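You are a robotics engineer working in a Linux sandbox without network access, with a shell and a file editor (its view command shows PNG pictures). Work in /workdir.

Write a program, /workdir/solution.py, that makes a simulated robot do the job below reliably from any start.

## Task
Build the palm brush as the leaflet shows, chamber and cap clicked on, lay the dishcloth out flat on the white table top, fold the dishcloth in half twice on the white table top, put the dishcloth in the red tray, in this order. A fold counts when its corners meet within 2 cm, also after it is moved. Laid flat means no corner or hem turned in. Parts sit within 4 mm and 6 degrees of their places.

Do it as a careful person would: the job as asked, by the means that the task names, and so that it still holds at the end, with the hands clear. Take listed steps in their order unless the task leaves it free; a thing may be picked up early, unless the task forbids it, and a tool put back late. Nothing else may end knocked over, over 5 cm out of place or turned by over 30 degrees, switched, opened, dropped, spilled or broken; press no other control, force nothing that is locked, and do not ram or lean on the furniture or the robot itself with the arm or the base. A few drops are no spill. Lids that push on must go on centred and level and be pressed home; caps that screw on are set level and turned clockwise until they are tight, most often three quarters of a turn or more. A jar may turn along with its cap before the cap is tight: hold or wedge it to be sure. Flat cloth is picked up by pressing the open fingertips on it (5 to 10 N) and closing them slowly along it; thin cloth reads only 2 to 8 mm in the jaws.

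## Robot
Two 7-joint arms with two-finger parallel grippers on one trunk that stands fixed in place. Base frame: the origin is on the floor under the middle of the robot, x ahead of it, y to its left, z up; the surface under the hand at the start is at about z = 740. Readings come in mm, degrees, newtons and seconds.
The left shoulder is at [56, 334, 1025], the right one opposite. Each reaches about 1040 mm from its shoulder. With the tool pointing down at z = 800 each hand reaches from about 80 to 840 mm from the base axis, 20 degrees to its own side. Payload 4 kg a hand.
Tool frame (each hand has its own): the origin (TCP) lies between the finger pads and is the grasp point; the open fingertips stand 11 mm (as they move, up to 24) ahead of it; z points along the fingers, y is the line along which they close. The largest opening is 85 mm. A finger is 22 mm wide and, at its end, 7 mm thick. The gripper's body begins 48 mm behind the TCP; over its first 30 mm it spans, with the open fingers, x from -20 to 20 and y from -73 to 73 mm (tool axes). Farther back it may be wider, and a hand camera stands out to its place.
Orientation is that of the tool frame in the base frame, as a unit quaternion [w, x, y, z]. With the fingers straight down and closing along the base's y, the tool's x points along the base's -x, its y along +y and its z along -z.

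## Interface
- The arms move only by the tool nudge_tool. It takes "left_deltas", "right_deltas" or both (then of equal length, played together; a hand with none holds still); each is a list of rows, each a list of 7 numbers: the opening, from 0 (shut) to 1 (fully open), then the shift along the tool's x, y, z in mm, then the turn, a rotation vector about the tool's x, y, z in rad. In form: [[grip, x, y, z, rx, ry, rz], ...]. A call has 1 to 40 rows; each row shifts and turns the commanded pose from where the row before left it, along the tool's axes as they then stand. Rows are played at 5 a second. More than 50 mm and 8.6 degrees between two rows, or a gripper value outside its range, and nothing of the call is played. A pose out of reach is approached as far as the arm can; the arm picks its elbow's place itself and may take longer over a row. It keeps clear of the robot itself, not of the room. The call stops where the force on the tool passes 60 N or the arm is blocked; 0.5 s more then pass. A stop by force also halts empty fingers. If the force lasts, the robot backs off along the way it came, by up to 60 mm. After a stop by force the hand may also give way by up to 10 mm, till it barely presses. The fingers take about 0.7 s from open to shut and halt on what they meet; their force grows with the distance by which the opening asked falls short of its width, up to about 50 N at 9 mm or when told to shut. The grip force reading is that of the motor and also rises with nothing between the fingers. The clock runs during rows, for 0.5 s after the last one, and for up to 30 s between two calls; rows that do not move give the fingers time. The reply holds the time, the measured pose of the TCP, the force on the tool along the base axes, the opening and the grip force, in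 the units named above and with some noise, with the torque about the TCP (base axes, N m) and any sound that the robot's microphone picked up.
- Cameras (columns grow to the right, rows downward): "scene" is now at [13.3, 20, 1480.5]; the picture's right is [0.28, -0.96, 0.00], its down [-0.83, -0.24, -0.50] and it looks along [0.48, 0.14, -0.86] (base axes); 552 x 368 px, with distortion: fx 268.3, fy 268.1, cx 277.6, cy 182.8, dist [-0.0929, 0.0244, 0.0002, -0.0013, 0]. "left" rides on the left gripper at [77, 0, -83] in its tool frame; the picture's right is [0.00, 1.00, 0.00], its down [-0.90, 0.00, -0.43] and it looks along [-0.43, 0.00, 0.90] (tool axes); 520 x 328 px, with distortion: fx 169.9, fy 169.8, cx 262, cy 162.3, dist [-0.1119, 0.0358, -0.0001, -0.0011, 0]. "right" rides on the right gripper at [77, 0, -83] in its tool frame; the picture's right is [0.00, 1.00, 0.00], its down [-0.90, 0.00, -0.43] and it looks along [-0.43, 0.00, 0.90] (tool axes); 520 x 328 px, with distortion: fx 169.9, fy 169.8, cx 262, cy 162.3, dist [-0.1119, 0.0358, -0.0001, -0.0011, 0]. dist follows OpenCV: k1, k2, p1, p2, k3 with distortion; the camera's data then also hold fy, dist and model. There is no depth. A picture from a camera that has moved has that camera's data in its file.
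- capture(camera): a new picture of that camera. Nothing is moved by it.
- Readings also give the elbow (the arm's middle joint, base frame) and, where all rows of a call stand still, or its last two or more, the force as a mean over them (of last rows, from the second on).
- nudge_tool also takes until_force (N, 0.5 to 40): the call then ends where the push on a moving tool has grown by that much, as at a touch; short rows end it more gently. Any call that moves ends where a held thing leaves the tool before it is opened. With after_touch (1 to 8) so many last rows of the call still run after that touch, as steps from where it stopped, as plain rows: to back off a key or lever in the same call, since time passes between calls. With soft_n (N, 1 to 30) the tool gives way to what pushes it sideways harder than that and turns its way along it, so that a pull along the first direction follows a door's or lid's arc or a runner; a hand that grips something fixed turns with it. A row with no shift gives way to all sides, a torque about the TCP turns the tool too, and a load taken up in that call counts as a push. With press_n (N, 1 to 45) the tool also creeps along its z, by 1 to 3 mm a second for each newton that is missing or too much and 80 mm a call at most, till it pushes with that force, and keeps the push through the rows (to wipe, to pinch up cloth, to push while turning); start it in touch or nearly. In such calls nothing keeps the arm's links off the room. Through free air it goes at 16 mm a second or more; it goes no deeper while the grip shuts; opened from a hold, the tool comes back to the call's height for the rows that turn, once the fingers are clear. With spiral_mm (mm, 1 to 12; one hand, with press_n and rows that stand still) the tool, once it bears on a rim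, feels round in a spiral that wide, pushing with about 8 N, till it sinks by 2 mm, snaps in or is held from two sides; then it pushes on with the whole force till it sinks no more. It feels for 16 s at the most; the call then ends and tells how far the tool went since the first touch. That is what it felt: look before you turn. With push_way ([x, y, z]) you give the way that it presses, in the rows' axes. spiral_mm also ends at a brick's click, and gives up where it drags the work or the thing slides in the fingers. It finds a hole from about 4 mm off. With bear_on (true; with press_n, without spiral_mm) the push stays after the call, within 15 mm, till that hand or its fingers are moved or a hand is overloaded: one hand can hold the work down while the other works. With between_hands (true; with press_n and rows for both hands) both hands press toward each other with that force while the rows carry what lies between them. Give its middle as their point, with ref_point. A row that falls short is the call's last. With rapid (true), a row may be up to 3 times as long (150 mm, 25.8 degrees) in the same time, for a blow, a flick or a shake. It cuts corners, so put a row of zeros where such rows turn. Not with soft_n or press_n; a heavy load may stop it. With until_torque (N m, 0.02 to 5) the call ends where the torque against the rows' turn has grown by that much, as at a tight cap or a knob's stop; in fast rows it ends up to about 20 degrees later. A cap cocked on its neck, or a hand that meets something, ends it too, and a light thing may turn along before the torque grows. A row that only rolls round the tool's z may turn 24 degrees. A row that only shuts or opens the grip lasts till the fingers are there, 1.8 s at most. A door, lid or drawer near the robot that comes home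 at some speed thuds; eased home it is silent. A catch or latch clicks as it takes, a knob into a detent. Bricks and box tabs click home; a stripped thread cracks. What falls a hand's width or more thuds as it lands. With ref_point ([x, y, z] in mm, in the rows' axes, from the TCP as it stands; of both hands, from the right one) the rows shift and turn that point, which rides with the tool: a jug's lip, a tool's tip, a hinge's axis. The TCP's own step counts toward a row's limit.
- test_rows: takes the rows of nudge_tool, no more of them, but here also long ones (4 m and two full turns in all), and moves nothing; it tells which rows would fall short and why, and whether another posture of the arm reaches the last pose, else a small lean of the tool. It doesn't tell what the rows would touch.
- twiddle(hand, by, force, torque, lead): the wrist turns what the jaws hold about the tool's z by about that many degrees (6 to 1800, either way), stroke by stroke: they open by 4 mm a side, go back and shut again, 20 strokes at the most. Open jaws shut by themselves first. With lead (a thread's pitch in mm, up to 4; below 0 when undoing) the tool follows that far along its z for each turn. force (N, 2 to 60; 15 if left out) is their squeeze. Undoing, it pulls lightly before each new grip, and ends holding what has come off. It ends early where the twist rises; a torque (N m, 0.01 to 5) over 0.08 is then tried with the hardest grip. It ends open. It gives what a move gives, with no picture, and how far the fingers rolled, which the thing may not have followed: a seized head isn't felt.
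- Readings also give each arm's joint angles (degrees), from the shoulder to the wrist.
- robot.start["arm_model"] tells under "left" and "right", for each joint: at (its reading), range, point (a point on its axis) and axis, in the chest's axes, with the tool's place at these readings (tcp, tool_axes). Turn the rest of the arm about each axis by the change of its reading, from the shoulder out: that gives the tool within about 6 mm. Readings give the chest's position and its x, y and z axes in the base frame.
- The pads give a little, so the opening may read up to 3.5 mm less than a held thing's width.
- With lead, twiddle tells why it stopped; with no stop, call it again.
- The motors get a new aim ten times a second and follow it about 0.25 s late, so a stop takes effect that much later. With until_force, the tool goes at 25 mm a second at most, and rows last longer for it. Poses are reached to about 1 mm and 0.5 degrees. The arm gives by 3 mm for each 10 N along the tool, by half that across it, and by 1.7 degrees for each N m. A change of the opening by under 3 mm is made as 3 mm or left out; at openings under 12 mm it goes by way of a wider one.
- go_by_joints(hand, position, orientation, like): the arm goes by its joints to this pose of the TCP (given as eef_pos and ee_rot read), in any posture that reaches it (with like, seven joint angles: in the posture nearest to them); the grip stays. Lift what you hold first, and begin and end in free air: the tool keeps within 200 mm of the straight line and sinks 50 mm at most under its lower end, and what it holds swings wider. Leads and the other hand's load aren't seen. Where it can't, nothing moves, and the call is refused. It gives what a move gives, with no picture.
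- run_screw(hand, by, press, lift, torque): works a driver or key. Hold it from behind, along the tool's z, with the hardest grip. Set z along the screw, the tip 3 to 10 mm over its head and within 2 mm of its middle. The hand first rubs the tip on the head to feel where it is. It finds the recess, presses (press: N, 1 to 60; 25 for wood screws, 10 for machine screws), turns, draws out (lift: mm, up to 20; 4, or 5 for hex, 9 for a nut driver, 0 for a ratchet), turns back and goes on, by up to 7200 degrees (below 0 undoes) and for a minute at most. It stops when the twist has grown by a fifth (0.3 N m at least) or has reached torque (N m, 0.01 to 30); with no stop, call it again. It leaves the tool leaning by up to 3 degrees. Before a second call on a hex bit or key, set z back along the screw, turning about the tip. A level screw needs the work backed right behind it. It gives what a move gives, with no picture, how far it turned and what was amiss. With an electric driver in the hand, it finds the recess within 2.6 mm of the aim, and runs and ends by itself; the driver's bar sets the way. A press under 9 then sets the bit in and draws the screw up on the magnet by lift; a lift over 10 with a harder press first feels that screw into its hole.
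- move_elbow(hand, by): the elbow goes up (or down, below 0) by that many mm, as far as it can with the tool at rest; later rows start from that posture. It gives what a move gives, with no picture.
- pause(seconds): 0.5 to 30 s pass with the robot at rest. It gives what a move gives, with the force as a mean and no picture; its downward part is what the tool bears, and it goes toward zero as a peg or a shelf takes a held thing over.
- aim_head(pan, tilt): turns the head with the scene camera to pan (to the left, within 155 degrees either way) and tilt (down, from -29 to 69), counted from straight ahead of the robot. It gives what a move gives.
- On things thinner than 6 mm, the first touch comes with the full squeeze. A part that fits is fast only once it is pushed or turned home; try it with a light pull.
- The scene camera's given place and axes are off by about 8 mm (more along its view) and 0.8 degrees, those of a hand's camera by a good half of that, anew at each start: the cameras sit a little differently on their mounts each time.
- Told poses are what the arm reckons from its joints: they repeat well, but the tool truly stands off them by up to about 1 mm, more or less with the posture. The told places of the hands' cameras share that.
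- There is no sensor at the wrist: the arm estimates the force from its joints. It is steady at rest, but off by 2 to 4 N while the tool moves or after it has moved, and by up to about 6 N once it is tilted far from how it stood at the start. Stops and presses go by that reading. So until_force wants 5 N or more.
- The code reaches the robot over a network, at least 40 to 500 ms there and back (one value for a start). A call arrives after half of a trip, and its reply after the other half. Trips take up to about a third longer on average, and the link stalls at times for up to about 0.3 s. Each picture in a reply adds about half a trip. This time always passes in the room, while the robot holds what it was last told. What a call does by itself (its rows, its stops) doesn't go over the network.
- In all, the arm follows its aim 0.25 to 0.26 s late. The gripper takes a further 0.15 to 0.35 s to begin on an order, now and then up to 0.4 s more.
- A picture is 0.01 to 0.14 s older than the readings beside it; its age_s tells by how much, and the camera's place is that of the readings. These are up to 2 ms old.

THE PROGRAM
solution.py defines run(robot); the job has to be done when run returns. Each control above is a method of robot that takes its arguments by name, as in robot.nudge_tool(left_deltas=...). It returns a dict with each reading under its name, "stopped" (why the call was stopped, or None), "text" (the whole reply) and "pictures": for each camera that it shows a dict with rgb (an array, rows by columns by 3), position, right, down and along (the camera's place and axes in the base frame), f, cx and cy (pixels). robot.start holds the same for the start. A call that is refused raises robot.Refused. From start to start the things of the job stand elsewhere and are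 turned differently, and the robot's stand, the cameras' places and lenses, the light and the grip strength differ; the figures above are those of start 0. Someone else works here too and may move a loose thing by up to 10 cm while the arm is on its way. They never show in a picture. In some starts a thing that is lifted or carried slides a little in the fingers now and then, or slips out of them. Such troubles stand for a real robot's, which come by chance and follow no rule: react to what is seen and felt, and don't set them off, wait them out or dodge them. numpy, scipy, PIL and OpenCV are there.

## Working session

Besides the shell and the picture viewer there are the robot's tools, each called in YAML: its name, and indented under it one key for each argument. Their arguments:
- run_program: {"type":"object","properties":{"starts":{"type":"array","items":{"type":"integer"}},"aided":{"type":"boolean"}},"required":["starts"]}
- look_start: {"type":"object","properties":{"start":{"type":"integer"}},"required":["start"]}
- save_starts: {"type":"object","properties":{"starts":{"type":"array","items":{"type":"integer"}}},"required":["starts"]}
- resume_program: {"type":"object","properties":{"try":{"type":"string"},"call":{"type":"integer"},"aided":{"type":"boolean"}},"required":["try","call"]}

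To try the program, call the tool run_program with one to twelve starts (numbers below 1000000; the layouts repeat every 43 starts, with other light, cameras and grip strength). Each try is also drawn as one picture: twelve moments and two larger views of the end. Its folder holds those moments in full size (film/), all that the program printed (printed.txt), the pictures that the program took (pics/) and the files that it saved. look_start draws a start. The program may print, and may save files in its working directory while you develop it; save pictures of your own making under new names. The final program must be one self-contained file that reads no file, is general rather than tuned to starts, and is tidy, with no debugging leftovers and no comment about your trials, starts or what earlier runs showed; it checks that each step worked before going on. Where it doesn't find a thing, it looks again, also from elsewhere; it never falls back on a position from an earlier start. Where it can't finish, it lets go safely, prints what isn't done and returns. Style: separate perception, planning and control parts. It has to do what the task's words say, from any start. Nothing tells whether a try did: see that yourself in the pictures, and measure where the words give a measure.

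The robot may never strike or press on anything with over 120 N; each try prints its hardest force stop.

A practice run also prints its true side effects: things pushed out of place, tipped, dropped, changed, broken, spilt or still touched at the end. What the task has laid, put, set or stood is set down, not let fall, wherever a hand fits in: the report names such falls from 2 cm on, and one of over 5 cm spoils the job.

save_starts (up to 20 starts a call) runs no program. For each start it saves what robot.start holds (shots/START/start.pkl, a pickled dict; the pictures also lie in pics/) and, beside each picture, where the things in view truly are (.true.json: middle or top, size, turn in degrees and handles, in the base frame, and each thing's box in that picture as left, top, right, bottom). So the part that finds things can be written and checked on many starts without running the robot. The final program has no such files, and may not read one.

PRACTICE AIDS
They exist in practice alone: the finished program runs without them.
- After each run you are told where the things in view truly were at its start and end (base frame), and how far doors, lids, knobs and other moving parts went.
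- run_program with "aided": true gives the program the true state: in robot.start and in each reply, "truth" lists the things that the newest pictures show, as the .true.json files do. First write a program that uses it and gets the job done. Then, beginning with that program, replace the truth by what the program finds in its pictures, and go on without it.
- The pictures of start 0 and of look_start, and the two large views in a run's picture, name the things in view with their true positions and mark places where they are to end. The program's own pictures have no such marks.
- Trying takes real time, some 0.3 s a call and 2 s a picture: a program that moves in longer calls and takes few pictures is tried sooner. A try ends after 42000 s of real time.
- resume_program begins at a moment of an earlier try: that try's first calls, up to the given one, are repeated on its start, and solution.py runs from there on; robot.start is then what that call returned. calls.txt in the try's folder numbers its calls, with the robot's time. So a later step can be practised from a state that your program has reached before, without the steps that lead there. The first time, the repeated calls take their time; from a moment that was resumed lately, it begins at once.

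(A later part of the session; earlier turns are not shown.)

```bash
cd /workdir && cat f/74_cloth.py
```

```text
class ClothFolder:
    """Spreads the dishcloth, folds it twice and lays it in the tray."""

    def __init__(self, arms, lookout, brush):
        self.arms, self.lookout, self.brush, self.hands = arms, lookout, brush, ClothHands(arms)
        tray = lookout.search(find_tray, "tray")
        self.bench = Bench(persist("measure the table", self.measure_table, 3, arms.park), tray, brush)
        self.expected = None  # where the cloth should be
        self.lengths = None  # of the folded cloth's left and right sides
        self.folds = 0
        self.turns = 0  # quarter turns since the last fold
        self.draws = 0  # since the cloth was last lifted
        self.smoothed = self.squared = False  # likewise
        self.hangs = 0  # by anything but two open corners
        self.flaws = 0  # how often smoothing has not made it flat
        self.misses = 0  # of a hand that was to hang it

    def work(self):
        persist("slide the dishcloth", lambda: self.slide(self.locate()), 3, self.let_go)
        self.finish()

    def finish(self):
        """Look at the cloth and do the step that it calls for, until it lies folded in the tray."""
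        for _ in range(30):
            try:
                cloth = self.survey()
                step = self.next_step(cloth)
                if step is None:
                    return
                step(cloth)
            except Trouble as trouble:
                report(f"dishcloth: {trouble}")
                persist("let go of the dishcloth", self.let_go, 3, lambda: self.arms.rise(HANDS, 30))
        raise Trouble("could not fold the dishcloth")

    def next_step(self, cloth):
        frame, depths = cloth.frame(90), self.bench.tray.depths(cloth.outline)
        if np.mean(depths > 0) > 0.1:
            if self.folds == 2 and depths.min() > -4 and frame.fits((118, 180), (118, 180), 30):
                return None if self.smoothed else self.neaten
            return self.fetch
        if not self.smoothed and frame.fits((272, 312), (272, 312), 24) and cloth.area > 0.93 * CLOTH_SIDE ** 2:
            return self.smooth
        if frame.fits((281, 308), (281, 308), 14.5) and cloth.area > 0.955 * CLOTH_SIDE ** 2:
            return self.fold_once if self.squared else self.square
        hidden = 45 if cloth.outline[:, 0].min() < self.bench.table.front + 6 else 0
        if self.folds == 1 and frame.fits((132, 165), (280 - hidden, 315), 25):
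            return self.fold_again
        if self.folds == 2 and frame.fits((118, 180), (118 - hidden, 180), 30):
            return self.turn if self.turns < 2 else self.put_in_tray
        return self.spread

    # Looking

    def measure_table(self):
        rough = self.lookout.search(find_table, "table")
        self.arms.fly(survey_poses(np.array([rough.front + 70, rough.right + 140]), 900))
        table = refine_table([self.arms.look(hand) for hand in HANDS], rough)
        if table is None:
            raise Trouble("its edges are not to be seen")
        return table

    def update_tray(self):
        """Look for the tray without moving; return whether it stands where it stood."""
        old = self.bench.tray
        tray = find_tray(*map(self.arms.look, HANDS)) or find_tray(self.arms.look("scene"))
        if tray is None:
            raise Trouble("the tray is not to be seen")
        if norm(tray.centre - old.centre) < 10 and abs(wrap(tray.yaw - old.yaw, 90)) < 6:
            return True
        self.bench = Bench(self.bench.table, tray, self.brush)
        return False

    def locate(self):
        return self.lookout.search(lambda view: find_cloth([view], self.bench.table, 3.0), "dishcloth")

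    def survey(self):
        """Look at the cloth with both hands' cameras."""
        centre = self.locate().centre if self.expected is None else self.expected
        self.expected = None
        if any(map(self.arms.wound, HANDS)):
            self.arms.park()
        for z in (872, 900, 950):
            self.arms.fly(survey_poses(centre, z), over=872)
            self.arms.raise_elbows(22)
            cloth = find_cloth([self.arms.look(hand) for hand in HANDS], self.bench.table)
            if cloth and cloth.whole:
                self.expected = cloth.centre
                return cloth
            centre = (cloth or self.locate()).centre
        raise Trouble("the cloth is not wholly in view")

    def approach(self, poses, cloth):
        """Bring the open fingers down to the cloth and make sure that it still lies as it was seen."""
        self.arms.fly({hand: pose.raised(45) for hand, pose in poses.items()}, over=865)
        self.arms.move({hand: pose.raised(12) for hand, pose in poses.items()}, step=12.0)
        self.confirm(cloth)

    def confirm(self, cloth):
        now = find_cloth([self.arms.look(hand) for hand in HANDS], self.bench.table)
        if now is None or cloth.likeness(now) < 0.3:
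            raise Trouble("the cloth has been moved")

    # Spreading

    def slide(self, cloth):
        goal = plan_slide(cloth, self.bench)
        self.arms.fly({"left": parked("left")})
        pose = Pose.at_tip(at_height(cloth.centre, TABLE_Z + 14), -90, width=40.0)
        self.hands.drag(sliding({"right": reaching("right", pose)}, [goal - cloth.centre]))
        self.expected = goal + [40, 0]

    def spread(self, cloth):
        """Hang the cloth by two open corners. Where it has none, draw some out, or else hang it by what sticks out."""
        self.folds = 0
        plans = plans_for_spreading(cloth, self.bench, 1, clean=True)
        if not plans:
            drawing = plan_drawing(cloth, self.bench) if self.draws < 2 else None
            if drawing:
                return self.draw_apart(cloth, *drawing)
            plans = plans_for_spreading(cloth, self.bench, 1 if self.smoothed else 1 + self.hangs % 3, clean=False)
            self.hangs += 1
        if not plans:
            return self.slide(cloth)
        self.flaws += self.smoothed
        return self.turn_over(*plans[-1]) if self.smoothed and self.flaws % 2 == 0 else self.hang(*plans[-1])

    def fetch(self, cloth):
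        """Lift a cloth that lies badly on the tray back onto the free table."""
        if not self.update_tray():
            return
        pose = plan_fetch(cloth, self.bench)
        self.arms.fly({"left": parked("left")})
        self.arms.fly({"right": pose.raised(50)})
        self.hands.pinch({"right": pose}, 8)
        self.let_go(trail=True)

    def draw_apart(self, cloth, way, shift):
        self.draws += 1
        self.hands.drag(way)
        self.expected = cloth.centre + shift * 2 / 3

    def hang(self, pinches, hold, stroke=SPREADING):
        """Take the cloth up with both hands, let it hang and lay it out; return whether both hands got it."""
        arms, hands = self.arms, self.hands
        lay = plan_lay(hold, stroke, self.bench)
        arms.fly({hand: pose.raised(50) for hand, pose in pinches.items()}, over=865)
        hands.pinch(pinches, 9)
        if len(hands.holding()) < 2:
            report("dishcloth: a hand missed it")
            self.misses += 1
            self.let_go(trail=self.misses % 3 == 0)
            return False
        arms.move({hand: reaching(hand, pose.spread(0).raised(110)) for hand, pose in pinches.items()}, step=20.0)
        hands.carry(replace(hold, middle=(hold.middle + lay.centre) / 2), lay)
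        lay = hands.stretch(lay)
        hands.lay_down(lay)
        hands.unpinch({hand: unit(lay.hold.forward + toward(lay.hold.line) * SIDE[hand]) for hand in HANDS})
        self.draws, self.smoothed, self.squared = 0, False, False
        self.expected = lay.centre
        return True

    def turn_over(self, pinches, hold):
        """Lay the cloth on its other face, where a corner that stays folded under can be stroked open."""
        if self.hang(pinches, hold, TURNING_OVER):
            self.smooth_corners(self.survey().frame(90), NEAR if hold.way > 0 else FAR, DOG_EAR)

    def smooth(self, cloth):
        """Stroke the corners of the spread cloth flat."""
        self.smoothed = True
        for corners in (FAR, NEAR):
            self.smooth_corners(cloth.frame(90), corners, ONE_LAYER)

    def square(self, cloth):
        self.squared, way = True, plan_squaring(cloth.frame(90), self.bench)
        if way:
            self.hands.drag(way)

    def smooth_corners(self, frame, corners, stroke):
        ways = {hand: frame.outward(index) for hand, index in corners.items()}
        poses = {hand: plan_smoothing(hand, frame.corners[index], ways[hand], stroke, self.bench)
                 for hand, index in corners.items()}
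        poses = {hand: pose for hand, pose in poses.items() if pose}
        if poses:
            self.hands.smooth(poses, ways, stroke)

    # Folding

    def fold_once(self, cloth):
        """Take the flat cloth by the middles of two opposite hems, so that it hangs doubled, and lay it down."""
        hands, hold = self.hands, hold_across(cloth.frame(90))
        pinches, lay = hold.pinches(TABLE_Z + 8, 0, 40.0), plan_lay(hold, FIRST_FOLD, self.bench)
        self.approach(pinches, cloth)
        hands.pinch(pinches, 8)
        hands.check()
        self.folds, self.expected = 1, lay.centre
        hands.carry(hold, lay)
        hands.lay_down(lay)
        hands.leave(lay)

    def take_near_end(self, cloth):
        """Take the folded cloth's near end if it lies ready, and return how it lay; else slide it that way."""
        frame, front = cloth.frame(90), self.bench.table.front
        if cloth.outline[:, 0].min() > front + 6 or self.lengths is None:
            self.lengths = frame.sides[[1, 3]]
        folded = Folded.seen(frame, self.lengths, front)
        slide = folded.slide(self.bench.lane)
        if slide:
            starts, ends = slide
            way = plan_presses(starts, ends, self.bench)
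            if way:
                self.expected = cloth.centre + (ends - starts).mean(axis=0)
                self.hands.drag(way)
            else:
                self.reposition(frame, 0)
            return None
        self.arms.raise_elbows(8)
        self.arms.fly(folded.hold().entering()[0], over=865)
        self.confirm(cloth)
        self.hands.take_by_faces(folded.hold())
        return folded

    def fold_again(self, cloth):
        """Turn the near end of the doubled cloth over onto the far one."""
        folded = self.take_near_end(cloth)
        if folded:
            hold, target = folded.hold(), folded.fold_target()
            self.folds, self.turns, self.expected = 2, 0, target.ahead(-60).middle
            self.arms.move(*hold.flipping(target)[:3], step=15.0, turn=8.0)
            self.hands.check()
            target = target.shifted(cloth.shift_at(folded.far[1] + [-22, 18], self.arms.look("right")))
            *arc, down = hold.flipping(target)[3:]
            self.arms.move(*arc, step=15.0, turn=8.0)
            self.arms.move(down, step=8.0)
            self.hands.put_down(target, ON_TABLE)

    def turn(self, cloth):
        """Turn the folded cloth by a quarter, to bring its corners toward the robot."""
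        self.reposition(cloth.frame(90), -90)
        self.turns += 1

    def reposition(self, frame, turn):
        self.expected = np.array([self.bench.table.front + 85 + frame.sides.max() / 2, self.bench.lane])
        self.hands.drag(plan_turning(frame, self.expected, turn))

    def put_in_tray(self, cloth):
        """Take the folded cloth by its open end, which keeps its corners together, and lay it in the tray."""
        folded, arms = self.take_near_end(cloth), self.arms
        if folded:
            hold, length = replace(folded.hold(), span=folded.hold().span - SLACK), folded.hanging_length()
            arms.move(*hold.lifting(length), step=15.0, turn=8.0)
            self.hands.check()
            start, target = self.bring_to_tray(hold.ahead(80), length)
            self.expected, self.smoothed = target.middle, False
            arms.move(*start.landing(target), step=10.0, turn=8.0)
            self.hands.put_down(target.ahead(LANDED), IN_TRAY)

    def neaten(self, cloth):
        """Stroke down the corners, which the grip has bent up."""
        self.smoothed = True
        self.arms.fly({"right": parked("right")})
        self.smooth_corners(cloth.frame(90), {"left": FAR["left"]}, ALL_LAYERS)

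    def bring_to_tray(self, hold, length):
        """Carry the hanging cloth up to the tray, following it if it has been moved; return the hold and that over the tray."""
        for _ in range(4):
            target = hold.over(self.bench.tray)
            start = target.before_edge(self.bench.table.front)
            self.arms.move(*hold.carrying(start, length), step=20.0)
            self.hands.check()
            if self.update_tray():
                return start, target
            hold = start
        raise Trouble("the tray does not stay in its place")

    def let_go(self, trail=False):
        """Open the hands. If one has lifted the cloth, or is told to trail it, it first draws it out on the table."""
        arms = self.arms
        high = [hand for hand in self.hands.holding() if trail or arms.pose(hand).tip[2] > TABLE_Z + 60][-1:]
        free = [hand for hand in HANDS if hand not in high]
        with suppress(Trouble):
            arms.set_width(free, 35)
            arms.rise(free, 40)
        for hand in high:
            arms.fly({other: parked(other) for other in free})
            self.expected, self.folds, self.draws = self.bench.middle, 0, 0
            arms.rise([hand], TABLE_Z + 400 - arms.pose(hand).tip[2])
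            arms.move(*plan_trail(hand, -50, self.bench), step=20.0)
            self.hands.unpinch({hand: toward(-50)})
```

```bash
cd /workdir && cat f/56_edgeplan.py f/62_fingers.py
```

```text
OVERHANG = 20.0  # how far an end of the folded cloth is slid out over the table's front edge
EDGE_GAP = 15.0  # from that edge to the middle of a finger that passes it
SIDE_BITE = 19.0  # how far the fingers reach in from the cloth's sides
SLACK = 12.0  # left in the end between the hands, since a taut one creases
LANDED = 54.0  # from the tray's middle to the fingers when they have laid the cloth in it
DRAWN = np.array([-6.0, 9.0])  # from the far corners to where the near ones come to lie on them

# The second fold, as (share of the way, height, roll, lean).
FLIP = ((0.02, 22, 10, 52), (0.22, 78, 60, 54), (0.47, 125, 90, 57), (0.74, 86, 135, 54), (0.96, 32, 175, 50), (1, 16, 180, 50))
# Ways of letting go, as (mm ahead, mm back to the sides, height, roll, lean).
ON_TABLE = ((0, 0, 16, 180, 50), (0, 38, 16, 180, 50), (0, 42, 70, 180, 45))
IN_TRAY = ((0, 0, 28, 160, 45), (26, 4, 33, 160, 45), (30, 16, 85, 160, 45))


@dataclass(frozen=True)
class SideHold:
    """How the hands, leaning in from the sides, have all layers of one end by their faces.

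    The middle and the span are those of the lower fingertips; line is the heading from the right hand to the left.
    """

    middle: np.ndarray
    line: float
    span: float

    @staticmethod
    def between(left, right):
        """The hold at these points of the cloth's sides."""
        return SideHold((left + right) / 2, heading(left - right), norm(left - right) - 2 * SIDE_BITE)

    @property
    def forward(self):
        return toward(self.line - 90)

    def shifted(self, shift):
        return replace(self, middle=self.middle + shift)

    def ahead(self, by):
        return self.shifted(self.forward * by)

    def over(self, tray):
        """The same hold in the tray, square to it, with a little more room on the side of the cloth's corners."""
        line = 90 + wrap(tray.yaw - 90, 90)
        return replace(self, middle=tray.centre - toward(line) * 7, line=line)

    def blend(self, other, share):
        return SideHold(*(a + (b - a) * share for a, b in zip(vars(self).values(), vars(other).values())))

    def poses(self, height, roll, lean, width=0.0, back=0.0):
        """Both hands, rolled from 0 (the end points to the robot) through 90 (up) to 180 (away)."""
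        poses = {}
        for hand in HANDS:
            out = toward(self.line) * SIDE[hand]
            tip = at_height(self.middle + out * (self.span / 2 + back), TABLE_Z + height)
            pose = Pose.at_tip(tip, self.line - 90 + SIDE[hand] * (180 + roll), out * lean, width)
            upward = pose.axes[:, 1] * np.sign(round(pose.axes[2, 1], 3))
            poses[hand] = reaching(hand, pose.shifted(upward * width / 2), toward(0))
        return poses

    def entering(self):
        """Down beside the overhang and in under it."""
        return [self.poses(height, 0, 45, 56, back) for height, back in ((50, 34), (-18, 34), (-18, 0))]

    def closing(self):
        """The lower fingers rise to the table's level while the upper ones come down."""
        return [self.poses(2 - 20 * share, 0, 52 - 7 * share, 56 * share) for share in (*np.linspace(1, 0, 8)[1:], 0, 0)]

    def flipping(self, target):
        """In an arc to the target, turning the end over."""
        slack = replace(self, span=target.span)
        return [slack.blend(target, share).poses(*stop) for share, *stop in FLIP]

    def lifting(self, length):
        """Up until the cloth of this length hangs free."""
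        return [self.ahead(ahead).poses(*stop) for ahead, *stop in (
            (3, 22, 10, 52), (25, 70, 50, 54), (70, 135, 90, 57), (80, length + 60, 90, 57))]

    def before_edge(self, front):
        """The hold behind this one from which the cloth hangs down in front of the table."""
        start = replace(self, line=float(np.clip(self.line, 80, 100)))
        x = front - 26 - CLOTH_SIDE / 4 * abs(start.forward[1])
        return start.ahead((x - self.middle[0]) / start.forward[0])

    def carrying(self, target, length):
        """With the cloth of this length hanging, to above the target."""
        return [self.blend(target, share).poses(length + 50, 90, 50) for share in np.linspace(0, 1, 9)[1:]]

    def landing(self, target):
        """Down in front of the table, then over its edge and the tray's rim to the tray's middle, the target.

        The cloth trails all the way; layers that touch down tip first would fold under.
        """
        return [self.poses(70, 100, 48), self.blend(target, 0.3).poses(64, 125, 45), target.poses(56, 145, 45),
                target.ahead(38).poses(43, 155, 45), target.ahead(LANDED).poses(*IN_TRAY[0][2:])]

    def leaving(self, way):
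        """The upper fingers rise; then the lower ones are drawn out from under the cloth."""
        return [self.ahead(ahead).poses(*stop, 24, back) for ahead, back, *stop in way]


@dataclass(frozen=True)
class Folded:
    """The folded cloth, its open hems on the right, with its far and near corners (left, right)."""

    far: np.ndarray
    near: np.ndarray
    front: float  # the table's edge

    @staticmethod
    def seen(frame, lengths, front):
        """From the frame of what lies on the table and the whole lengths of its sides."""
        far = frame.corners[[1, 0]]
        ways = frame.corners[[2, 3]] - far
        return Folded(far, far + ways * (lengths / np.linalg.norm(ways, axis=1))[:, None], front)

    @property
    def lengths(self):
        return np.linalg.norm(self.far - self.near, axis=1)

    @property
    def ways(self):
        return (self.far - self.near) / self.lengths[:, None]

    @property
    def overhangs(self):
        return (self.front - self.near[:, 0]) / self.ways[:, 0]

    def points(self, from_near):
        """The points of the two sides that lie this far from the near corners."""
        return self.near + self.ways * np.reshape(from_near, (-1, 1))

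    def hold(self):
        return SideHold.between(*self.points(self.overhangs - EDGE_GAP))

    def fold_target(self):
        """The hold that lays the near corners on the far ones."""
        left, right = self.points(self.lengths - self.overhangs + EDGE_GAP) + DRAWN
        return SideHold.between(right + unit(left - right) * (self.hold().span + 2 * SIDE_BITE - SLACK), right)

    def hanging_length(self):
        return float(np.mean(self.lengths - self.overhangs + EDGE_GAP))

    def slide(self, lane):
        """Where to press and where to slide to (left hand, right hand) next; None once it lies ready.

        It goes sideways into the lane first, then out over the edge; the hands are on the side that leads.
        """
        middle, across = (self.far + self.near).mean(axis=0) / 2, unit(self.near[0] - self.near[1])
        aside, askew = abs(middle[1] - lane), abs(heading(self.ways.sum(axis=0)))
        if aside > (16 if self.lengths.max() > 200 else 35) or askew > (7 if self.overhangs.max() < 0 else 14):
            side = int(middle[1] > lane)
            inward = 1 if side else -1
            reach = (self.lengths[side] - 30, max(self.overhangs[side], 0) + 30)
            starts = np.array([self.points(length)[side] + across * inward * 28 for length in reach])
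            y = lane - inward * (norm(self.near[0] - self.near[1]) / 2 - 28)
            return starts, np.array([[starts[1, 0] + reach[0] - reach[1], y], [starts[1, 0], y]])
        if np.abs(self.overhangs - OVERHANG).max() > 6:
            reach = np.maximum(self.overhangs, OVERHANG) + 16
            starts = self.points(reach) + np.outer([-20, 20], across)
            return starts, np.column_stack([self.front + reach - OVERHANG, starts[:, 1]])
        return None


def plan_turning(frame, goal, turn):
    """The stops that take the folded cloth's middle to the goal and set it square after a turn, pressing on a diagonal."""
    left, right = frame.corners[[2, 0]]
    start, line, radius = (left + right) / 2, heading(left - right), norm(left - right) / 2 - 42
    turn -= np.mean([wrap(heading(frame.middles[side] - frame.middles[side + 2]), 90) for side in (0, 1)])
    stops = []
    for share in np.linspace(0, 1, 15):
        middle, out = start + (goal - start) * share, toward(line + turn * share)
        stops.append({hand: reaching(hand, Pose.at_tip(at_height(middle + out * SIDE[hand] * radius, TABLE_Z + 12),
                                                       heading(out) - 90 + SIDE[hand] * 180, out * SIDE[hand] * 12)) for hand in HANDS})
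    return stops
class ClothHands:
    """What the fingers can do with cloth."""

    def __init__(self, arms):
        self.arms = arms

    def shut(self, hands):
        """Shut the fingers, anew where they stalled with little force."""
        arms = self.arms
        arms.set_width(hands, 0)
        for _ in range(2):
            weak = [hand for hand in hands if arms.squeeze(hand) < 25]
            if weak:
                arms.move({hand: arms.pose(hand).opened(arms.width(hand) + 3.2) for hand in weak})
                arms.set_width(weak, 0)

    def pinch(self, poses, force):
        """Press the open fingertips on the cloth and draw them together along it."""
        arms, width = self.arms, max(pose.width for pose in poses.values())
        arms.move(poses, step=12.0, within=25.0)
        arms.press(poses, force, [width] * 4 + [*np.arange(width - 7, 8.2, -7), 5])
        self.shut(list(poses))

    def take_by_faces(self, hold):
        """From beside the overhang, put a finger under each of its corners and close on them."""
        above, beside, under = hold.entering()
        self.arms.move(beside, step=15.0)
        self.arms.move(under, step=8.0)
        self.arms.move(*hold.closing())
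        self.shut(HANDS)
        if len(self.holding()) < 2:
            self.arms.move(*hold.closing()[::-1], under, beside, above, step=12.0)
            raise Trouble("a hand missed the cloth's end")

    def put_down(self, hold, way):
        """Let go of the end that was held by its faces, and take the hands away."""
        opened, *away = hold.leaving(way)
        self.arms.move(hold.poses(*way[0][2:], 12), opened)
        self.arms.set_width(HANDS, 24)
        self.arms.move(*away, step=8.0)
        self.arms.travel(hold.poses(200, 135, way[-1][-1], 24, 50))
        self.arms.park()

    def holding(self):
        return [hand for hand in HANDS if self.arms.asked_width[hand] == 0 and self.arms.width(hand) >= 0.7]

    def check(self):
        if len(self.holding()) < 2:
            raise Trouble("a hand holds too little of the cloth")

    def tension(self, line):
        return float((self.arms.force("right") - self.arms.force("left"))[:2] @ toward(line)) / 2

    def stretch(self, lay):
        """Part the hands until the cloth between them is taut; return the lay with that span."""
        slack = self.tension(lay.hold.line)
        while lay.hold.span < WIDE_HOLD.span:
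            span = min(lay.hold.span + (8 if lay.hold.span > 225 else 14), WIDE_HOLD.span)
            wider = replace(lay, hold=replace(lay.hold, span=span))
            self.arms.move(*wider.stops(lay.stroke.down[:1]), within=20.0)
            if self.tension(lay.hold.line) - slack > 3.5:
                self.arms.move(*lay.stops(lay.stroke.down[:1]))
                break
            lay = wider
        return lay

    def carry(self, hold, lay):
        """Lift the cloth and bring it to the start of the lay."""
        way = lay.way_from(hold)
        self.arms.move(way[0], step=20.0)
        self.check()
        self.arms.move(*way[1:], step=25.0)
        self.check()

    def lay_down(self, lay):
        self.arms.move(*lay.stops(lay.stroke.down[1:]), step=15.0)

    def leave(self, lay):
        self.arms.set_width(HANDS, lay.stroke.opening)
        self.arms.move(*lay.stops(lay.stroke.away, lay.stroke.opening), step=12.0)

    def stroke_out(self, outward, length, pull=0.0):
        """Open the fingers on the table: the inner ones stay, or follow by pull, and the outer ones draw the corners flat."""
        widths = [0, 0, 0, *np.linspace(8, length, 10)]
        self.arms.press(outward, 7, widths, {hand: way * (length / 2 + pull) for hand, way in outward.items()})
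        self.arms.rise(outward, 40)

    def unpinch(self, outward):
        self.stroke_out(outward, CORNER_BITE + CORNER_FLAP - 2)

    def smooth(self, poses, outward, stroke):
        self.arms.fly({hand: pose.raised(40) for hand, pose in poses.items()}, over=865)
        self.arms.move(poses, step=12.0, within=25.0)
        self.arms.press(poses, 8, [0] * 3)
        self.stroke_out({hand: outward[hand] for hand in poses}, stroke.length, stroke.pull)

    def drag(self, way):
        """Press on the cloth at the first stop and slide it along the table through the others."""
        arms = self.arms
        arms.fly({hand: reaching(hand, pose.tip_at(TABLE_Z + 75)) for hand, pose in way[0].items()}, over=865)
        arms.move(way[0], step=12.0, within=40.0)
        arms.press_along(way, 9)
        arms.rise(way[0], 80)
```

```bash
cd /workdir && cat f/54_clothplan.py
```

```text
class Bench:
    """The free part of the white table and what stands around it."""

    def __init__(self, table, tray, brush):
        self.table, self.tray = table, tray
        rim = np.vstack([np.linspace(a, b, 30) for a, b in zip(tray.corners, np.roll(tray.corners, 1, axis=0))])
        beside = grid_of((table.front + 270, table.right - 130), (800, table.right - 29), 20.0).reshape(-1, 2)
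        self.columns = np.vstack([at_height(rim, TRAY_RIM_Z), at_height(beside, TABLE_Z + 42),
                                  columns_of(brush, DISH.diameter / 2, TABLE_Z + DISH.height),
                                  columns_of(brush, HEAD.diameter / 2, BRUSH_TOP_Z)])
        self._nearest = cKDTree(self.columns[:, :2])

    @cached_property
    def middle(self):
        """The middle of the place where the cloth is spread."""
        return plan_lay(WIDE_HOLD, SPREADING, self).centre

    @cached_property
    def lane(self):
        """The y at which there is most room to fold the cloth from the front edge."""
        def merit(y):
            hold = SideHold(np.array([self.table.front - EDGE_GAP, y]), 90.0, CLOTH_SIDE / 2 - 2 * SIDE_BITE)
            target = hold.ahead(CLOTH_SIDE - 22)
            gap = min(map(self.clearance, hold.entering() + hold.flipping(target) + target.leaving(ON_TABLE)))
            strain = max(abs(pose.lean[0]) for stop in hold.entering() for pose in stop.values())
            return min(gap, 25) - 10 * strain - 0.03 * abs(y - FIRST_FOLD.home[1])
        return float(max(np.arange(self.table.right + 110, -170, 10), key=merit))

    def room(self, points):
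        """The least distance from any of these points to an edge of the free table."""
        x, y = points.T
        edges = np.minimum.reduce([x - self.table.front, y - self.table.right, LEAFLET_FOOT + 10 - x])
        return float(np.minimum(edges, self._nearest.query(points)[0]).min())

    def clearance(self, poses):
        """The least distance from the hands to their surroundings and to each other."""
        gaps = [Obstacles(self.columns, pose.tip[:2]).clearance(pose) for pose in poses.values()]
        return min(*gaps, gap_between(poses)) if len(poses) == 2 else gaps[0]


def pitched(hand, pose):
    """The pose, leant about its closing line as reach demands; the lowest ends of the fingertips stay put."""
    pitch = reaching(hand, pose, toward(pose.yaw)).lean - pose.lean
    return Pose.at_tip(pose.tip + tip_edge(pitch), pose.yaw, pose.lean + pitch, pose.width)


@dataclass(frozen=True)
class Hold:
    """How the hands have the cloth between them; line is the heading from the right hand to the left."""

    turns: tuple  # each hand's yaw, less the line
    span: float
    middle: np.ndarray = None
    line: float = 90.0
    way: int = 1  # the cloth is laid down toward line + 90 * way
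    aside: float = 0.0  # how far to the left of the hands' middle it hangs

    @property
    def forward(self):
        return toward(self.line + 90 * self.way)

    def _ideal(self, z, lean, width):
        for hand, turn in zip(HANDS, self.turns):
            tip = self.middle + toward(self.line) * SIDE[hand] * self.span / 2
            yield hand, Pose.at_tip(at_height(tip, z), self.line + turn, self.forward * lean, width)

    def poses(self, z, lean=0.0, width=0.0):
        """Both hands with their wrists leaning forward, more or less as reach demands."""
        return {hand: reaching(hand, pose, self.forward if lean else None) for hand, pose in self._ideal(z, lean, width)}

    def pinches(self, z, lean, width):
        """Both hands about to take the cloth."""
        return {hand: pitched(hand, pose) for hand, pose in self._ideal(z, lean, width)}

    def between(self, left, right):
        return replace(self, span=norm(left - right), middle=(left + right) / 2, line=heading(left - right))


OPEN_CORNER = 0.8  # the quality from which a corner counts as lying open
CORNER_FLAP, CORNER_BITE = 20.0, 48.0  # the cloth beyond the fingers and between them
WIDE_HOLD = Hold((0, -180), CLOTH_SIDE - 24)  # cameras toward each other


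@dataclass(frozen=True)
class Smoothing:
    """A stroke of one opening finger out over a corner, while the other finger pins the cloth."""

    inset: float  # from the corner to where it starts
    length: float
    pull: float  # how far the pinning finger follows
    roll: float  # below 0, the stroking finger only skims the cloth
    height: float  # of the cloth above the table


ONE_LAYER = Smoothing(36, 50, 6, 0, 0)
DOG_EAR = Smoothing(54, 66, 0, -1.5, 0)
ALL_LAYERS = Smoothing(42, 40, 0, -2.5, 10)


@dataclass(frozen=True)
class Stroke:
    """The way of the fingertips as they lay the cloth down and leave it.

    Its stops are (mm ahead of where they let go, height, forward lean).
    """

    down: tuple
    opening: float
    away: tuple
    covers: tuple  # the laid cloth's extent: behind, ahead and across
    home: tuple = ()  # where its middle lies best for the next step
    lines: tuple = ()


SPREADING = Stroke(((-305, 300, 0), (-290, 272, 0), (-225, 228, 0), (-25, 22, 0), (0, 7, 0)), 35,
                   ((0, 40, 0),), (262, 34, 296), (492, -220), (90,))
TURNING_OVER = Stroke(((212, 300, 0), (197, 272, 0), (132, 228, 0), (-46, 44, 0), (0, 7, 0)), 35,
                      ((0, 40, 0),), (50, 160, 296), (492, -220), (90,))
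FIRST_FOLD = Stroke(((-270, 160, 0), (-155, 122, 5), (-25, 32, 18), (0, 9, 25)), 26,
                    ((20, 22, 25), (20, 70, 10)), (128, 20, 296), (430, -220), (5,))


@dataclass(frozen=True)
class Lay:
    """A stroke placed on the table; the hold is that at which the hands let go."""

    hold: Hold
    stroke: Stroke

    @staticmethod
    def around(centre, line, hold, stroke):
        """The lay that leaves the cloth's middle at centre."""
        hold = replace(hold, line=line)
        return Lay(replace(hold, middle=2 * centre - Lay(replace(hold, middle=centre), stroke).centre), stroke)

    @property
    def centre(self):
        hold, (behind, ahead, _) = self.hold, self.stroke.covers
        return hold.middle + hold.forward * (ahead - behind) / 2 + toward(hold.line) * hold.aside

    def _hold_at(self, ahead):
        return replace(self.hold, middle=self.hold.middle + self.hold.forward * ahead)

    def stops(self, stops, width=0.0):
        return [self._hold_at(ahead).poses(TABLE_Z + height, lean, width) for ahead, height, lean in stops]

    def way_from(self, hold):
        """The stops that lead from above where the cloth was taken to the start of the stroke."""
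        ahead, height, lean = self.stroke.down[0]
        start = self._hold_at(ahead)
        return [replace(start, middle=hold.middle + (start.middle - hold.middle) * share,
                        line=hold.line + (start.line - hold.line) * share).poses(TABLE_Z + height, lean * share)
                for share in (0, 0.25, 0.5, 0.75, 1)]

    def footprint(self):
        behind, ahead, across = self.stroke.covers
        shares = grid_of((-0.5, -0.5), (0.51, 0.51), 0.1).reshape(-1, 2)
        return self.centre + shares * [behind + ahead, across] @ [self.hold.forward, toward(self.hold.line)]

    def ease(self, bench):
        """The hands' least clearance on the way, less a charge for leaning otherwise than planned."""
        stroke = self.stroke
        try:
            stops = self.stops([stroke.down[0]]) + self.stops([stroke.down[-1], stroke.away[0]], stroke.opening)
        except Trouble:
            return -100.0
        strain = max(abs(norm(pose.lean) - stroke.down[-1][2]) for pose in stops[1].values())
        return min(12.0, *(bench.clearance(stop) for stop in stops)) - 0.3 * strain * (stroke is FIRST_FOLD)


def plan_lay(hold, stroke, bench):
    """The best place on the table for a stroke."""
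    lays = [Lay.around(np.array(stroke.home) + shift, line, hold, stroke) for line in stroke.lines
            for shift in grid_of((-45, -210), (76, 1), 15.0).reshape(-1, 2)]
    ranked = sorted(((1.5 * min(bench.room(lay.footprint()), 32) - 0.08 * norm(lay.centre - stroke.home)
                      - 0.3 * abs(lay.centre[0] - stroke.home[0]) * (stroke is not FIRST_FOLD)
                      - 0.1 * abs(lay.hold.line - stroke.lines[0]), lay) for lay in lays), key=lambda pair: -pair[0])
    best = -math.inf, None
    for merit, lay in ranked:
        if merit + 2 * 12 > best[0]:
            best = max(best, (merit + 2 * lay.ease(bench), lay), key=lambda pair: pair[0])
    return best[1]


def hold_across(frame):
    """The hold just inside the middles of the flat cloth's left and right hems."""
    left, right = frame.middles[[1, 3]]
    inset = unit(left - right) * 12
    return WIDE_HOLD.between(left - inset, right + inset)


def closing_along(hand, place, way, width, roll=0.0):
    """The poses that the hand can take on the table at a place, closing along this way."""
    poses = []
    for yaw in (heading(way) + 90, heading(way) - 90):
        pose = Pose.at_tip(at_height(place, TABLE_Z + 8), unwound(hand, place, yaw), way * roll, width)
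        if 8 < wrist_turn(hand, place, pose.yaw) < 335:
            with suppress(Trouble):
                poses.append(pitched(hand, pose))
    return poses


def corner_pinches(hand, corner):
    """The poses that close along a corner's diagonal.

    The cloth creases readily across the corners where a pale hem meets a blue one, so both fingers
    go on it there and leave the tip free. At the stiffer corners the outer finger stays on the table.
    """
    flap, roll = (-12.0, 2.2) if corner.even else (CORNER_FLAP, 0.0)
    return closing_along(hand, corner.place - corner.outward * (flap + CORNER_BITE / 2), corner.outward, CORNER_BITE, roll)


def plan_smoothing(hand, corner, outward, stroke, bench):
    """The closed hand just inside a corner, from where it can open out over the tip; None if there is no room."""
    def merit(pose):
        gap = min(12.0, *(bench.clearance({hand: pose.shifted(at_height(outward * (width / 2 + stroke.pull), -8)).spread(width)})
                          for width in np.linspace(0, stroke.length, 6)))
        return gap - 0.01 * abs(wrist_turn(hand, pose.tcp, pose.yaw) - 170)
    poses = closing_along(hand, corner - outward * stroke.inset, outward, 0.0, stroke.roll)
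    best = max((pose.raised(stroke.height) for pose in poses), key=merit, default=None)
    return best if best and merit(best) > 2 else None


def plan_squaring(frame, bench):
    """The stops that stretch the flat cloth's shorter diagonal; None if it lies square enough.

    The halves of a cloth that lies askew would be shifted along each other when it is folded.
    """
    excess = norm(frame.corners[0] - frame.corners[2]) - norm(frame.corners[1] - frame.corners[3]) + 4
    ends = frame.corners[[1, 3] if excess > 0 else [2, 0]]
    outward = np.outer([1, -1], unit(ends[0] - ends[1]))
    starts, stretch = ends - outward * 50, min(9 + 0.7 * abs(excess), 24)
    return plan_presses(starts, starts + outward * stretch / 2, bench) if abs(excess) > 4 else None


def corner_pairs(cloth):
    """Pairs of corners (left, right) to hang the cloth from, best first, each with its merit and way to lay."""
    pairs = []
    for left, right in itertools.permutations(cloth.extremes(), 2):
        across = left.place - right.place
        skew, span = abs(wrap(heading(across) - 90)), norm(across)
        if skew < 65 and 120 < span < CLOTH_SIDE + 25:
            way = -1 if left_of(across) @ (cloth.centre - right.place) > 0 else 1
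            beyond = ((cloth.outline - right.place) @ left_of(unit(across)) * way).max()
            merit = left.quality + right.quality + span / 400 - beyond / 150 - skew / 200 - 0.1 * way
            pairs.append((merit, way, (left, right)))
    return sorted(pairs, key=lambda pair: -pair[0])


def plan_hanging(corners, way, centre, bench):
    """The pinches at two corners and the hold that hangs the cloth from them; None if there is no room."""
    plans = []
    for pair in itertools.product(*map(corner_pinches, HANDS, corners)):
        yaws = [pose.yaw + wrap(SIDE[hand] * (90 + 45 * way) - heading(corner.outward))
                for hand, pose, corner in zip(HANDS, pair, corners)]
        left, right = (pose.tip[:2] for pose in pair)
        hold = Hold(tuple(yaw - 90 for yaw in yaws), min(norm(left - right), 230), (left + right) / 2,
                    way=way, aside=24.0 * (corners[1].even - corners[0].even))
        pinches = dict(zip(HANDS, pair))
        turns = [wrist_turn(hand, [x, centre[1] + SIDE[hand] * 120], yaw) for x in (335, 650) for hand, yaw in zip(HANDS, yaws)]
        gap = min(bench.clearance(pinches), bench.clearance(replace(hold, middle=centre).poses(1000)))
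        if gap > 6 and all(5 < turn < 338 for turn in turns) and max(norm(pose.lean) for pose in pair) < 32:
            winding = sum(abs(abs(yaw) - 90) for yaw in yaws)
            plans.append((min(gap, 20) - 0.02 * winding, pinches, hold))
    return max(plans, key=lambda plan: plan[0])[1:] if plans else None


def plans_for_spreading(cloth, bench, count, clean):
    """The best few pinches and holds for hanging the cloth; if clean, only by neighbouring corners that lie open."""
    plans = (plan_hanging((left, right), way, bench.middle, bench) for _, way, (left, right) in corner_pairs(cloth)
             if not clean or (min(left.quality, right.quality) >= OPEN_CORNER and left.even != right.even))
    return list(itertools.islice(filter(None, plans), count))


def plan_trail(hand, direction, bench):
    """The stops that hang the cloth from one hand and draw it out on the table."""
    yaw = unwound(hand, bench.middle, direction + SIDE[hand] * 90)
    return [{hand: reaching(hand, Pose.at_tip(at_height(bench.middle + toward(direction) * ahead, TABLE_Z + height), yaw))}
            for ahead, height in ((-150, 430), (-160, 385), (-115, 300), (150, 22), (170, 7))]


def sliding(poses, shifts):
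    """The stops of a straight slide."""
    count = math.ceil(max(map(norm, shifts)) / 12)
    return [{hand: pose.shifted(at_height(shift * share, 0.0)) for (hand, pose), shift in zip(poses.items(), shifts)}
            for share in np.linspace(0, 1, count + 1)]


def plan_presses(starts, ends, bench):
    """The stops by which the closed hands can slide between these places, clear of all else; or None."""
    options, apart = [], min(norm(left - right) for left, right in (starts, ends))
    for hand, start, end in zip(HANDS, starts, ends):
        away = unit(unit(start - starts.mean(axis=0)) + [0, SIDE[hand]]) * 15 * ramp(apart, 240, 140)
        poses = []
        for yaw in usable_yaws(hand, start, 45)[1:]:
            lean = max((reaching(hand, Pose.at_tip(at_height(place, TABLE_Z), yaw, away)).lean for place in (start, end)),
                       key=lambda lean: norm(lean - away))
            poses.append([Pose.at_tip(at_height(place, TABLE_Z + 10), yaw, lean) for place in (start, end)])
        options.append(poses)

    def gap(pair):
        return min(bench.clearance(dict(zip(HANDS, stop))) for stop in zip(*pair))
    best = max(itertools.product(*options), key=lambda pair: min(gap(pair), 15)
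               - 0.02 * sum(abs(way[0].yaw - SIDE[hand] * 120) for hand, way in zip(HANDS, pair)))
    return sliding({hand: way[0] for hand, way in zip(HANDS, best)}, ends - starts) if gap(best) > 6 else None


def plan_drawing(cloth, bench):
    """The stops that draw two tips of the cloth apart and away from the rest of it, and their mean shift; or None."""
    for _, way, corners in corner_pairs(cloth)[:6]:
        starts = np.array([corner.place - corner.outward * 12 for corner in corners])
        x = np.clip(-way * ((-way * starts[:, 0]).max() + 25), bench.table.front + 60, 640)
        ends = np.array([[x, bench.middle[1] + SIDE[hand] * 135] for hand in HANDS])
        stops = plan_presses(starts, ends, bench)
        if stops and np.linalg.norm(ends - starts, axis=1).max() > 20:
            return stops, (ends - starts).mean(axis=0)
    return None


def plan_slide(cloth, bench):
    """Where to slide a heap: toward the robot, so that its far corners trail out of it."""
    x = np.clip(cloth.centre[0] - 140, max(bench.table.front + 110, 400), 470)
    return np.array([x, min(max(cloth.centre[1], bench.table.right + 190), bench.middle[1])])


def plan_fetch(cloth, bench):
    """The right hand's pinch on the cloth that keeps best clear of the tray's rim."""
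    places = (cloth.outline[::25] + cloth.centre) / 2
    poses = [pitched("right", Pose.at_tip(at_height(place, TRAY_FLOOR_Z + 12), yaw, width=40.0))
             for place in places for yaw in usable_yaws("right", place, 60)[1:4]]
    return max(poses, key=lambda pose: bench.clearance({"right": pose}))


def survey_poses(centre, z):
    """Both hands above the cloth, each camera taking in one half of it."""
    return {hand: camera_above(hand, centre + [0, SIDE[hand] * 68], z, SIDE[hand] * 90, 0.0) for hand in HANDS}
```

```bash
cd /workdir && cat f/00_head.py f/60_control.py f/70_job.py f/80_run.py
```

```text
"""Build the palm brush, lay the dishcloth flat, fold it twice and put it in the tray.

The file has five parts: geometry, perception (pictures to measurements), planning
(measurements to poses), control (poses to robot calls) and the job that joins them.
Lengths are in mm, angles in degrees, forces in N; places are in the base frame.
"""
import itertools
import math
from contextlib import suppress
from dataclasses import dataclass, field, replace
from functools import cached_property

import cv2
import numpy as np
from scipy.ndimage import gaussian_filter1d
from scipy.optimize import least_squares
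from scipy.spatial import cKDTree
from scipy.spatial.transform import Rotation

HANDS = ("left", "right")
SIDE = {"left": 1, "right": -1}
SHOULDER = {"left": np.array([60.0, 330.0, 1025.0]), "right": np.array([60.0, -330.0, 1025.0])}
WRIST_TO_TCP = 309.5
WRIST_RANGE = (264.0, 722.0)  # usable distances from shoulder to wrist
CAMERA_ON_TOOL = np.array([77.0, 0.0, -83.0])
FULL_OPEN = 85.0
CRUISE_Z = 890.0  # fingertips at this height pass over everything on the table
TABLE_Z = 740.0
WORK_AREA = ((260.0, -520.0), (840.0, 520.0))

TRAY_SIZE = (210.0, 200.0)
TRAY_RIM_Z = TABLE_Z + 28
TRAY_FLOOR_Z = TABLE_Z + 4
CLOTH_SIDE = 296.0
STRIPE_PITCH = CLOTH_SIDE / 6
STRIPE_WIDTH = STRIPE_PITCH / 4
LEAFLET_FOOT = 700.0  # leaflets may stand anywhere beyond this x
LEAFLET_SLOPE = 0.5  # how far a leaflet leans back for each mm of its height


class Trouble(Exception):
    """A step did not go as planned."""
# ======================================================================================
# Control
# ======================================================================================

class Arms:
    """Moves the two hands along straight lines and keeps the latest readings."""

    def __init__(self, robot):
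        self.robot = robot
        self.reading = dict(robot.start)
        self.asked_width = {hand: min(self.width(hand), FULL_OPEN) for hand in HANDS}
        self.mount_error = {camera: np.zeros(6) for camera in (*HANDS, "scene")}
        self.calls = self.snaps = 0

    def call(self, control, **arguments):
        try:
            reply = getattr(self.robot, control)(**arguments)
        except self.robot.Refused as refusal:
            raise Trouble(f"the robot refused: {refusal}") from refusal
        self.reading.update(reply)
        self.calls += 1
        self.snaps += sum(line.startswith("heard") and ("snap" in line or "click" in line)
                          for line in reply["text"].splitlines())
        return reply

    # Readings

    def width(self, hand):
        return self.reading[hand + "_grip_width"]

    def squeeze(self, hand):
        return self.reading[hand + "_grasp_force"]

    def force(self, hand):
        return np.array(self.reading[hand + "_wrist_force"], float)

    def joints(self, hand):
        return np.array(self.reading[hand + "_joint angles"], float)

    def pose(self, hand):
        axes = tool_axes(self.reading, hand)
        lean = unit(-axes[:2, 2]) * math.degrees(math.acos(min(1.0, -axes[2, 2])))
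        upright = turning([*left_of(lean), 0]).T @ axes
        tcp, yaw = np.array(self.reading[hand + "_eef_pos"], float), heading(upright[:2, 1]) - 90
        missing = 180 - self.joints(hand)[[4, 6]].sum() - wrist_turn(hand, tcp, yaw)
        return Pose(tcp, yaw + SIDE[hand] * 360 * round(missing / 360), lean, self.asked_width[hand])

    def look(self, camera):
        reply = self.call("capture", camera=camera)
        tool = None if camera == "scene" else self.pose(camera).opened(self.width(camera))
        return View(reply["pictures"][camera], self.mount_error[camera], tool)

    # Moves

    @staticmethod
    def _row(before, after):
        shift = before.axes.T @ (after.tcp - before.tcp)
        turn = Rotation.from_matrix(before.axes.T @ after.axes).as_rotvec()
        return [float(x) for x in (np.clip(after.width / FULL_OPEN, 0, 1), *shift, *turn)]

    def _steps(self, way, step, turn):
        """Cut a way, a list of {hand: pose}, into the poses of single rows."""
        now = {hand: self.pose(hand) for hand in HANDS if any(hand in stop for stop in way)}
        steps = [now]
        for stop in way:
            goal = {**now, **stop}
            count = 1
            for hand in now:
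                a, b = now[hand], goal[hand]
                angle = math.hypot(b.yaw - a.yaw, norm(b.lean - a.lean))
                count = max(count, math.ceil(norm(b.tcp - a.tcp) / step), math.ceil(angle / turn))
            steps += [{hand: now[hand].blend(goal[hand], (i + 1) / count) for hand in now}
                      for i in range(count)]
            now = goal
        return steps

    def _rows(self, steps):
        return {hand + "_deltas": [self._row(a[hand], b[hand]) for a, b in zip(steps, steps[1:])]
                for hand in steps[0]}

    def _play(self, steps, **options):
        """Play the steps; return the reason if they were cut short."""
        for first in range(0, len(steps) - 1, 40):
            part = steps[first:first + 41]
            self.call("nudge_tool", **self._rows(part), **options)
            self.asked_width.update({hand: pose.width for hand, pose in part[-1].items()})
            if self.reading["stopped"]:
                return self.reading["stopped"]
            if "out of reach" in self.reading["text"]:
                return "out of reach"
        return None

    def _distance(self, hand, pose):
        """How far the hand is from a pose; a degree counts like a millimetre."""
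        turn = Rotation.from_matrix(tool_axes(self.reading, hand).T @ pose.axes).magnitude()
        return norm(pose.tcp - self.reading[hand + "_eef_pos"]) + math.degrees(turn)

    def move(self, *way, step=30.0, turn=6.0, within=8.0, **options):
        """Go through the stops of a way. Raise Trouble if the hands do not arrive."""
        steps = self._steps(way, step, turn)
        reason = self._play(steps, **options)
        for _ in range(3):
            if reason and "left the tool" in reason:
                gaps = [sum(self._distance(hand, pose) + abs(pose.width - self.width(hand))
                            for hand, pose in stop.items()) for stop in steps[:-1]]
                steps = self._steps(steps[int(np.argmin(gaps)) + 1:], step, turn)
                reason = self._play(steps, **options)
        if reason and any(self._distance(hand, pose) > within for hand, pose in steps[-1].items()):
            raise Trouble(f"a move ended early ({reason})")

    def travel(self, *way):
        """Move quickly through free air."""
        self.move(*way, step=46.0, turn=8.0)

    def settle(self, goal, step=15.0):
        """Move, then take out what error is left."""
        self.move(goal, step=step)
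        if any(norm(self.pose(hand).tcp - pose.tcp) > 0.6 for hand, pose in goal.items()):
            self.move(goal)

    def fly(self, goal, over=CRUISE_Z):
        """Go up until the fingertips are at height over, across, and down to the goal.

        Hands that would come close on the way go across farther apart.
        """
        def high(poses, apart=0):
            return {hand: reaching(hand, pose.tip_at(max(pose.tip[2], over)).shifted([0, SIDE[hand] * apart, 0]))
                    for hand, pose in poses.items()}
        now = {hand: self.pose(hand) for hand in goal}
        way = [high(now), high(goal)]
        if len(goal) == 2 and min(map(gap_between, self._steps(way, 46.0, 16.0))) < 20:
            way[1:1] = high(now, 60), high(goal, 60)
        self.travel(*way, goal)

    def rise(self, hands, by):
        self.move({hand: reaching(hand, self.pose(hand).raised(by)) for hand in hands}, step=15.0)

    def park(self):
        """Take the empty hands out to the sides, in their usual postures."""
        def astray(hand):
            return self._distance(hand, parked(hand)) > 10
        goal = {hand: parked(hand) for hand in HANDS if astray(hand) and not self.wound(hand)}
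        if goal:
            with suppress(Trouble):
                self.fly(goal)
        for hand in HANDS:
            if astray(hand) or self.wound(hand):
                self.unwind(hand)
        self.raise_elbows(30)

    def wound(self, hand):
        """Whether the wrist has passed over to its other bend, or the arm is much twisted."""
        _, _, upper_arm, _, forearm, wrist, _ = self.joints(hand)
        return wrist < 0 or abs(forearm) > 100 or abs(upper_arm) > 85

    def unwind(self, hand):
        """Go up, then by the joints to the parking place."""
        with suppress(Trouble):
            self.rise([hand], max(CRUISE_Z + 50 - self.pose(hand).tip[2], 0))
        goal = parked(hand)
        joints = [-SIDE[hand] * heading(goal.tcp[:2] - SHOULDER[hand][:2]), 20, 0, 90, 0, 70,
                  180 - wrist_turn(hand, goal.tcp, goal.yaw)]
        x, y, z, w = Rotation.from_matrix(goal.axes).as_quat()
        self.call("go_by_joints", hand=hand, position=goal.tcp.tolist(), orientation=[w, x, y, z], like=joints)

    def elbow_swing(self, hand):
        """The angle by which the elbow has swung aside from above the line from shoulder to wrist."""
        line = unit(self.pose(hand).wrist - SHOULDER[hand])
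        elbow, up = (unit(np.cross(line, way)) for way in (self.reading[hand + "_elbow"] - SHOULDER[hand], [0, 0, 1]))
        return math.degrees(math.acos(np.clip(elbow @ up, -1, 1)))

    def raise_elbows(self, beyond):
        for hand in HANDS:
            if self.elbow_swing(hand) > beyond:
                with suppress(Trouble):
                    self.call("move_elbow", hand=hand, by=300)

    # Fingers and forces

    def holds(self, hand):
        return self.asked_width[hand] < self.width(hand) - 0.8 and self.squeeze(hand) > 5

    def set_width(self, hands, width):
        self.move({hand: self.pose(hand).opened(width) for hand in hands})

    def press(self, hands, force, widths, shifts=None):
        """Push along the fingers with this force while they go through these openings.

        With shifts, each hand slides that far over the table from the fourth row on.
        """
        rows = {}
        for hand in hands:
            step = self.pose(hand).axes.T @ at_height(shifts[hand], 0.0) / (len(widths) - 3) if shifts else np.zeros(3)
            rows[hand + "_deltas"] = [[float(width) / FULL_OPEN, *(step * (row >= 3)).tolist(), 0, 0, 0]
                                      for row, width in enumerate(widths)]
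        self.call("nudge_tool", **rows, press_n=force)
        self.asked_width.update({hand: float(widths[-1]) for hand in hands})

    def press_along(self, way, force):
        """Push along the fingers with this force, then go through the stops of a way that starts where the hands are."""
        steps = [way[0]] * 7 + way
        self.call("nudge_tool", **self._rows(steps), press_n=force)

    def press_down(self, hand, force, rows, shift=(0, 0)):
        """Push straight down, however the hand leans, while shifting it a little."""
        axes = self.pose(hand).axes
        step = axes.T @ at_height(shift, 0.0) / 3
        grip = self.asked_width[hand] / FULL_OPEN
        deltas = [[grip, *(step * (row < 3)).tolist(), 0, 0, 0] for row in range(rows)]
        self.call("nudge_tool", **{hand + "_deltas": deltas}, press_n=force, push_way=(-axes[2]).tolist())

    def push_until_snap(self, hand):
        """Push down harder and harder, making up for the arm's outward give, then ease off."""
        give = unit(self.pose(hand).tcp[:2] - SHOULDER[hand][:2]) * 0.13
        snaps, pushed = self.snaps, 0.0
        for force in (8, 18, 27, 36, 45):
            if self.snaps == snaps:
                self.press_down(hand, force, 7, -give * (force - pushed))
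                pushed = force
        if self.snaps == snaps and not self.reading["stopped"]:
            self.move({hand: self.pose(hand).raised(-3)}, step=1.0)
        self.move({hand: self.pose(hand).shifted(at_height(give * pushed, 0.3 * pushed + 2))}, step=4.0)
# ======================================================================================
# The job
# ======================================================================================

def report(text):
    print(text)


def persist(what, step, tries, recover):
    """Do a step, recovering and starting it anew when it goes wrong."""
    for _ in range(tries):
        try:
            return step()
        except Trouble as trouble:
            report(f"{what}: {trouble}")
        with suppress(Trouble):
            recover()
    raise Trouble(f"could not {what}")


class Lookout:
    """Takes the pictures that tell where things are."""

    def __init__(self, arms):
        self.arms = arms
        self.last = None  # the latest overview and the count of calls when it was taken
        arms.park()
        arms.call("aim_head", pan=0, tilt=56)

    def overview(self):
        """The whole table from the head, with both hands out of the way."""
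        if self.last is None or self.last[1] != self.arms.calls:
            self.arms.park()
            self.last = self.arms.look("scene"), self.arms.calls
        return self.last[0]

    def from_high(self, hand, place):
        """A picture straight down at a place, from above the leaflets' tops."""
        yaw = heading(place - SHOULDER[hand][:2]) + SIDE[hand] * 170
        self.arms.fly({hand: camera_above(hand, place, 1020, yaw, FULL_OPEN)})
        return self.arms.look(hand)

    def search(self, find, what):
        """Find something from the head or, failing that, with each hand from high above."""
        found = find(self.overview())
        for hand in HANDS:
            for place in ([620, SIDE[hand] * 120], [400, SIDE[hand] * 250]):
                if found is None:
                    found = find(self.from_high(hand, np.array(place, float)))
                    self.arms.park()
        if found is None:
            raise Trouble(f"the {what} is not to be seen")
        return found

    def locate(self, part, base, avoid=()):
        """The rough place of a part. A second look tells a far one from its drawing on a leaflet."""
        avoid = list(avoid)
        for _ in range(4):
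            place = self.search(lambda view: find_part(view, part, base=base, avoid=avoid), part.name)
            if place[0] < LEAFLET_FOOT + 40:
                return place
            view = self.from_high(nearer_hand(place), place - [40, 0])
            if find_part(view, part, (place - 14, place + 14), base) is not None:
                return place
            avoid.append(place)
        raise Trouble(f"the {part.name} is not to be seen")

    def calibrate(self, hand):
        """Learn how the hand's camera sits on its mount from four pictures of the tray."""
        rough, views = self.search(find_tray, "tray"), []
        for turn, z in ((45, 990), (135, 900), (225, 900), (315, 990)):
            yaw = heading(rough.centre - SHOULDER[hand][:2]) + SIDE[hand] * turn
            self.arms.fly({hand: camera_above(hand, rough.centre - toward(yaw) * 45, z, yaw, FULL_OPEN)})
            views.append(self.arms.look(hand))
        tray, error, misfit = fit_tray(views, rough, calibrate=True)
        if misfit > 1.2:
            raise Trouble("the pictures of the tray do not agree")
        self.arms.mount_error[hand] = error
        view = self.overview()
        rough = find_tray(view)
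        if rough is not None and norm(tray.centre - rough.centre) < 30:
            self.arms.mount_error["scene"][:3] += at_height(tray.centre - rough.centre, 0.0) @ view.told_axes
            self.last = None
def run(robot):
    arms = Arms(robot)
    undone = ["build the palm brush", "lay the dishcloth flat, fold it twice and put it in the tray"]
    try:
        lookout = Lookout(arms)
        for hand in HANDS:
            persist(f"calibrate the {hand} camera", lambda: lookout.calibrate(hand), 3, arms.park)
        builder = BrushBuilder(arms, lookout)
        builder.build()
        undone.pop(0)
        ClothFolder(arms, lookout, builder.place).work()
        builder.check()
        report("The job is done.")
    except Trouble as trouble:
        report(f"Giving up: {trouble}. Not done: {'; '.join(undone)}.")
    with suppress(Trouble):
        arms.park()
```

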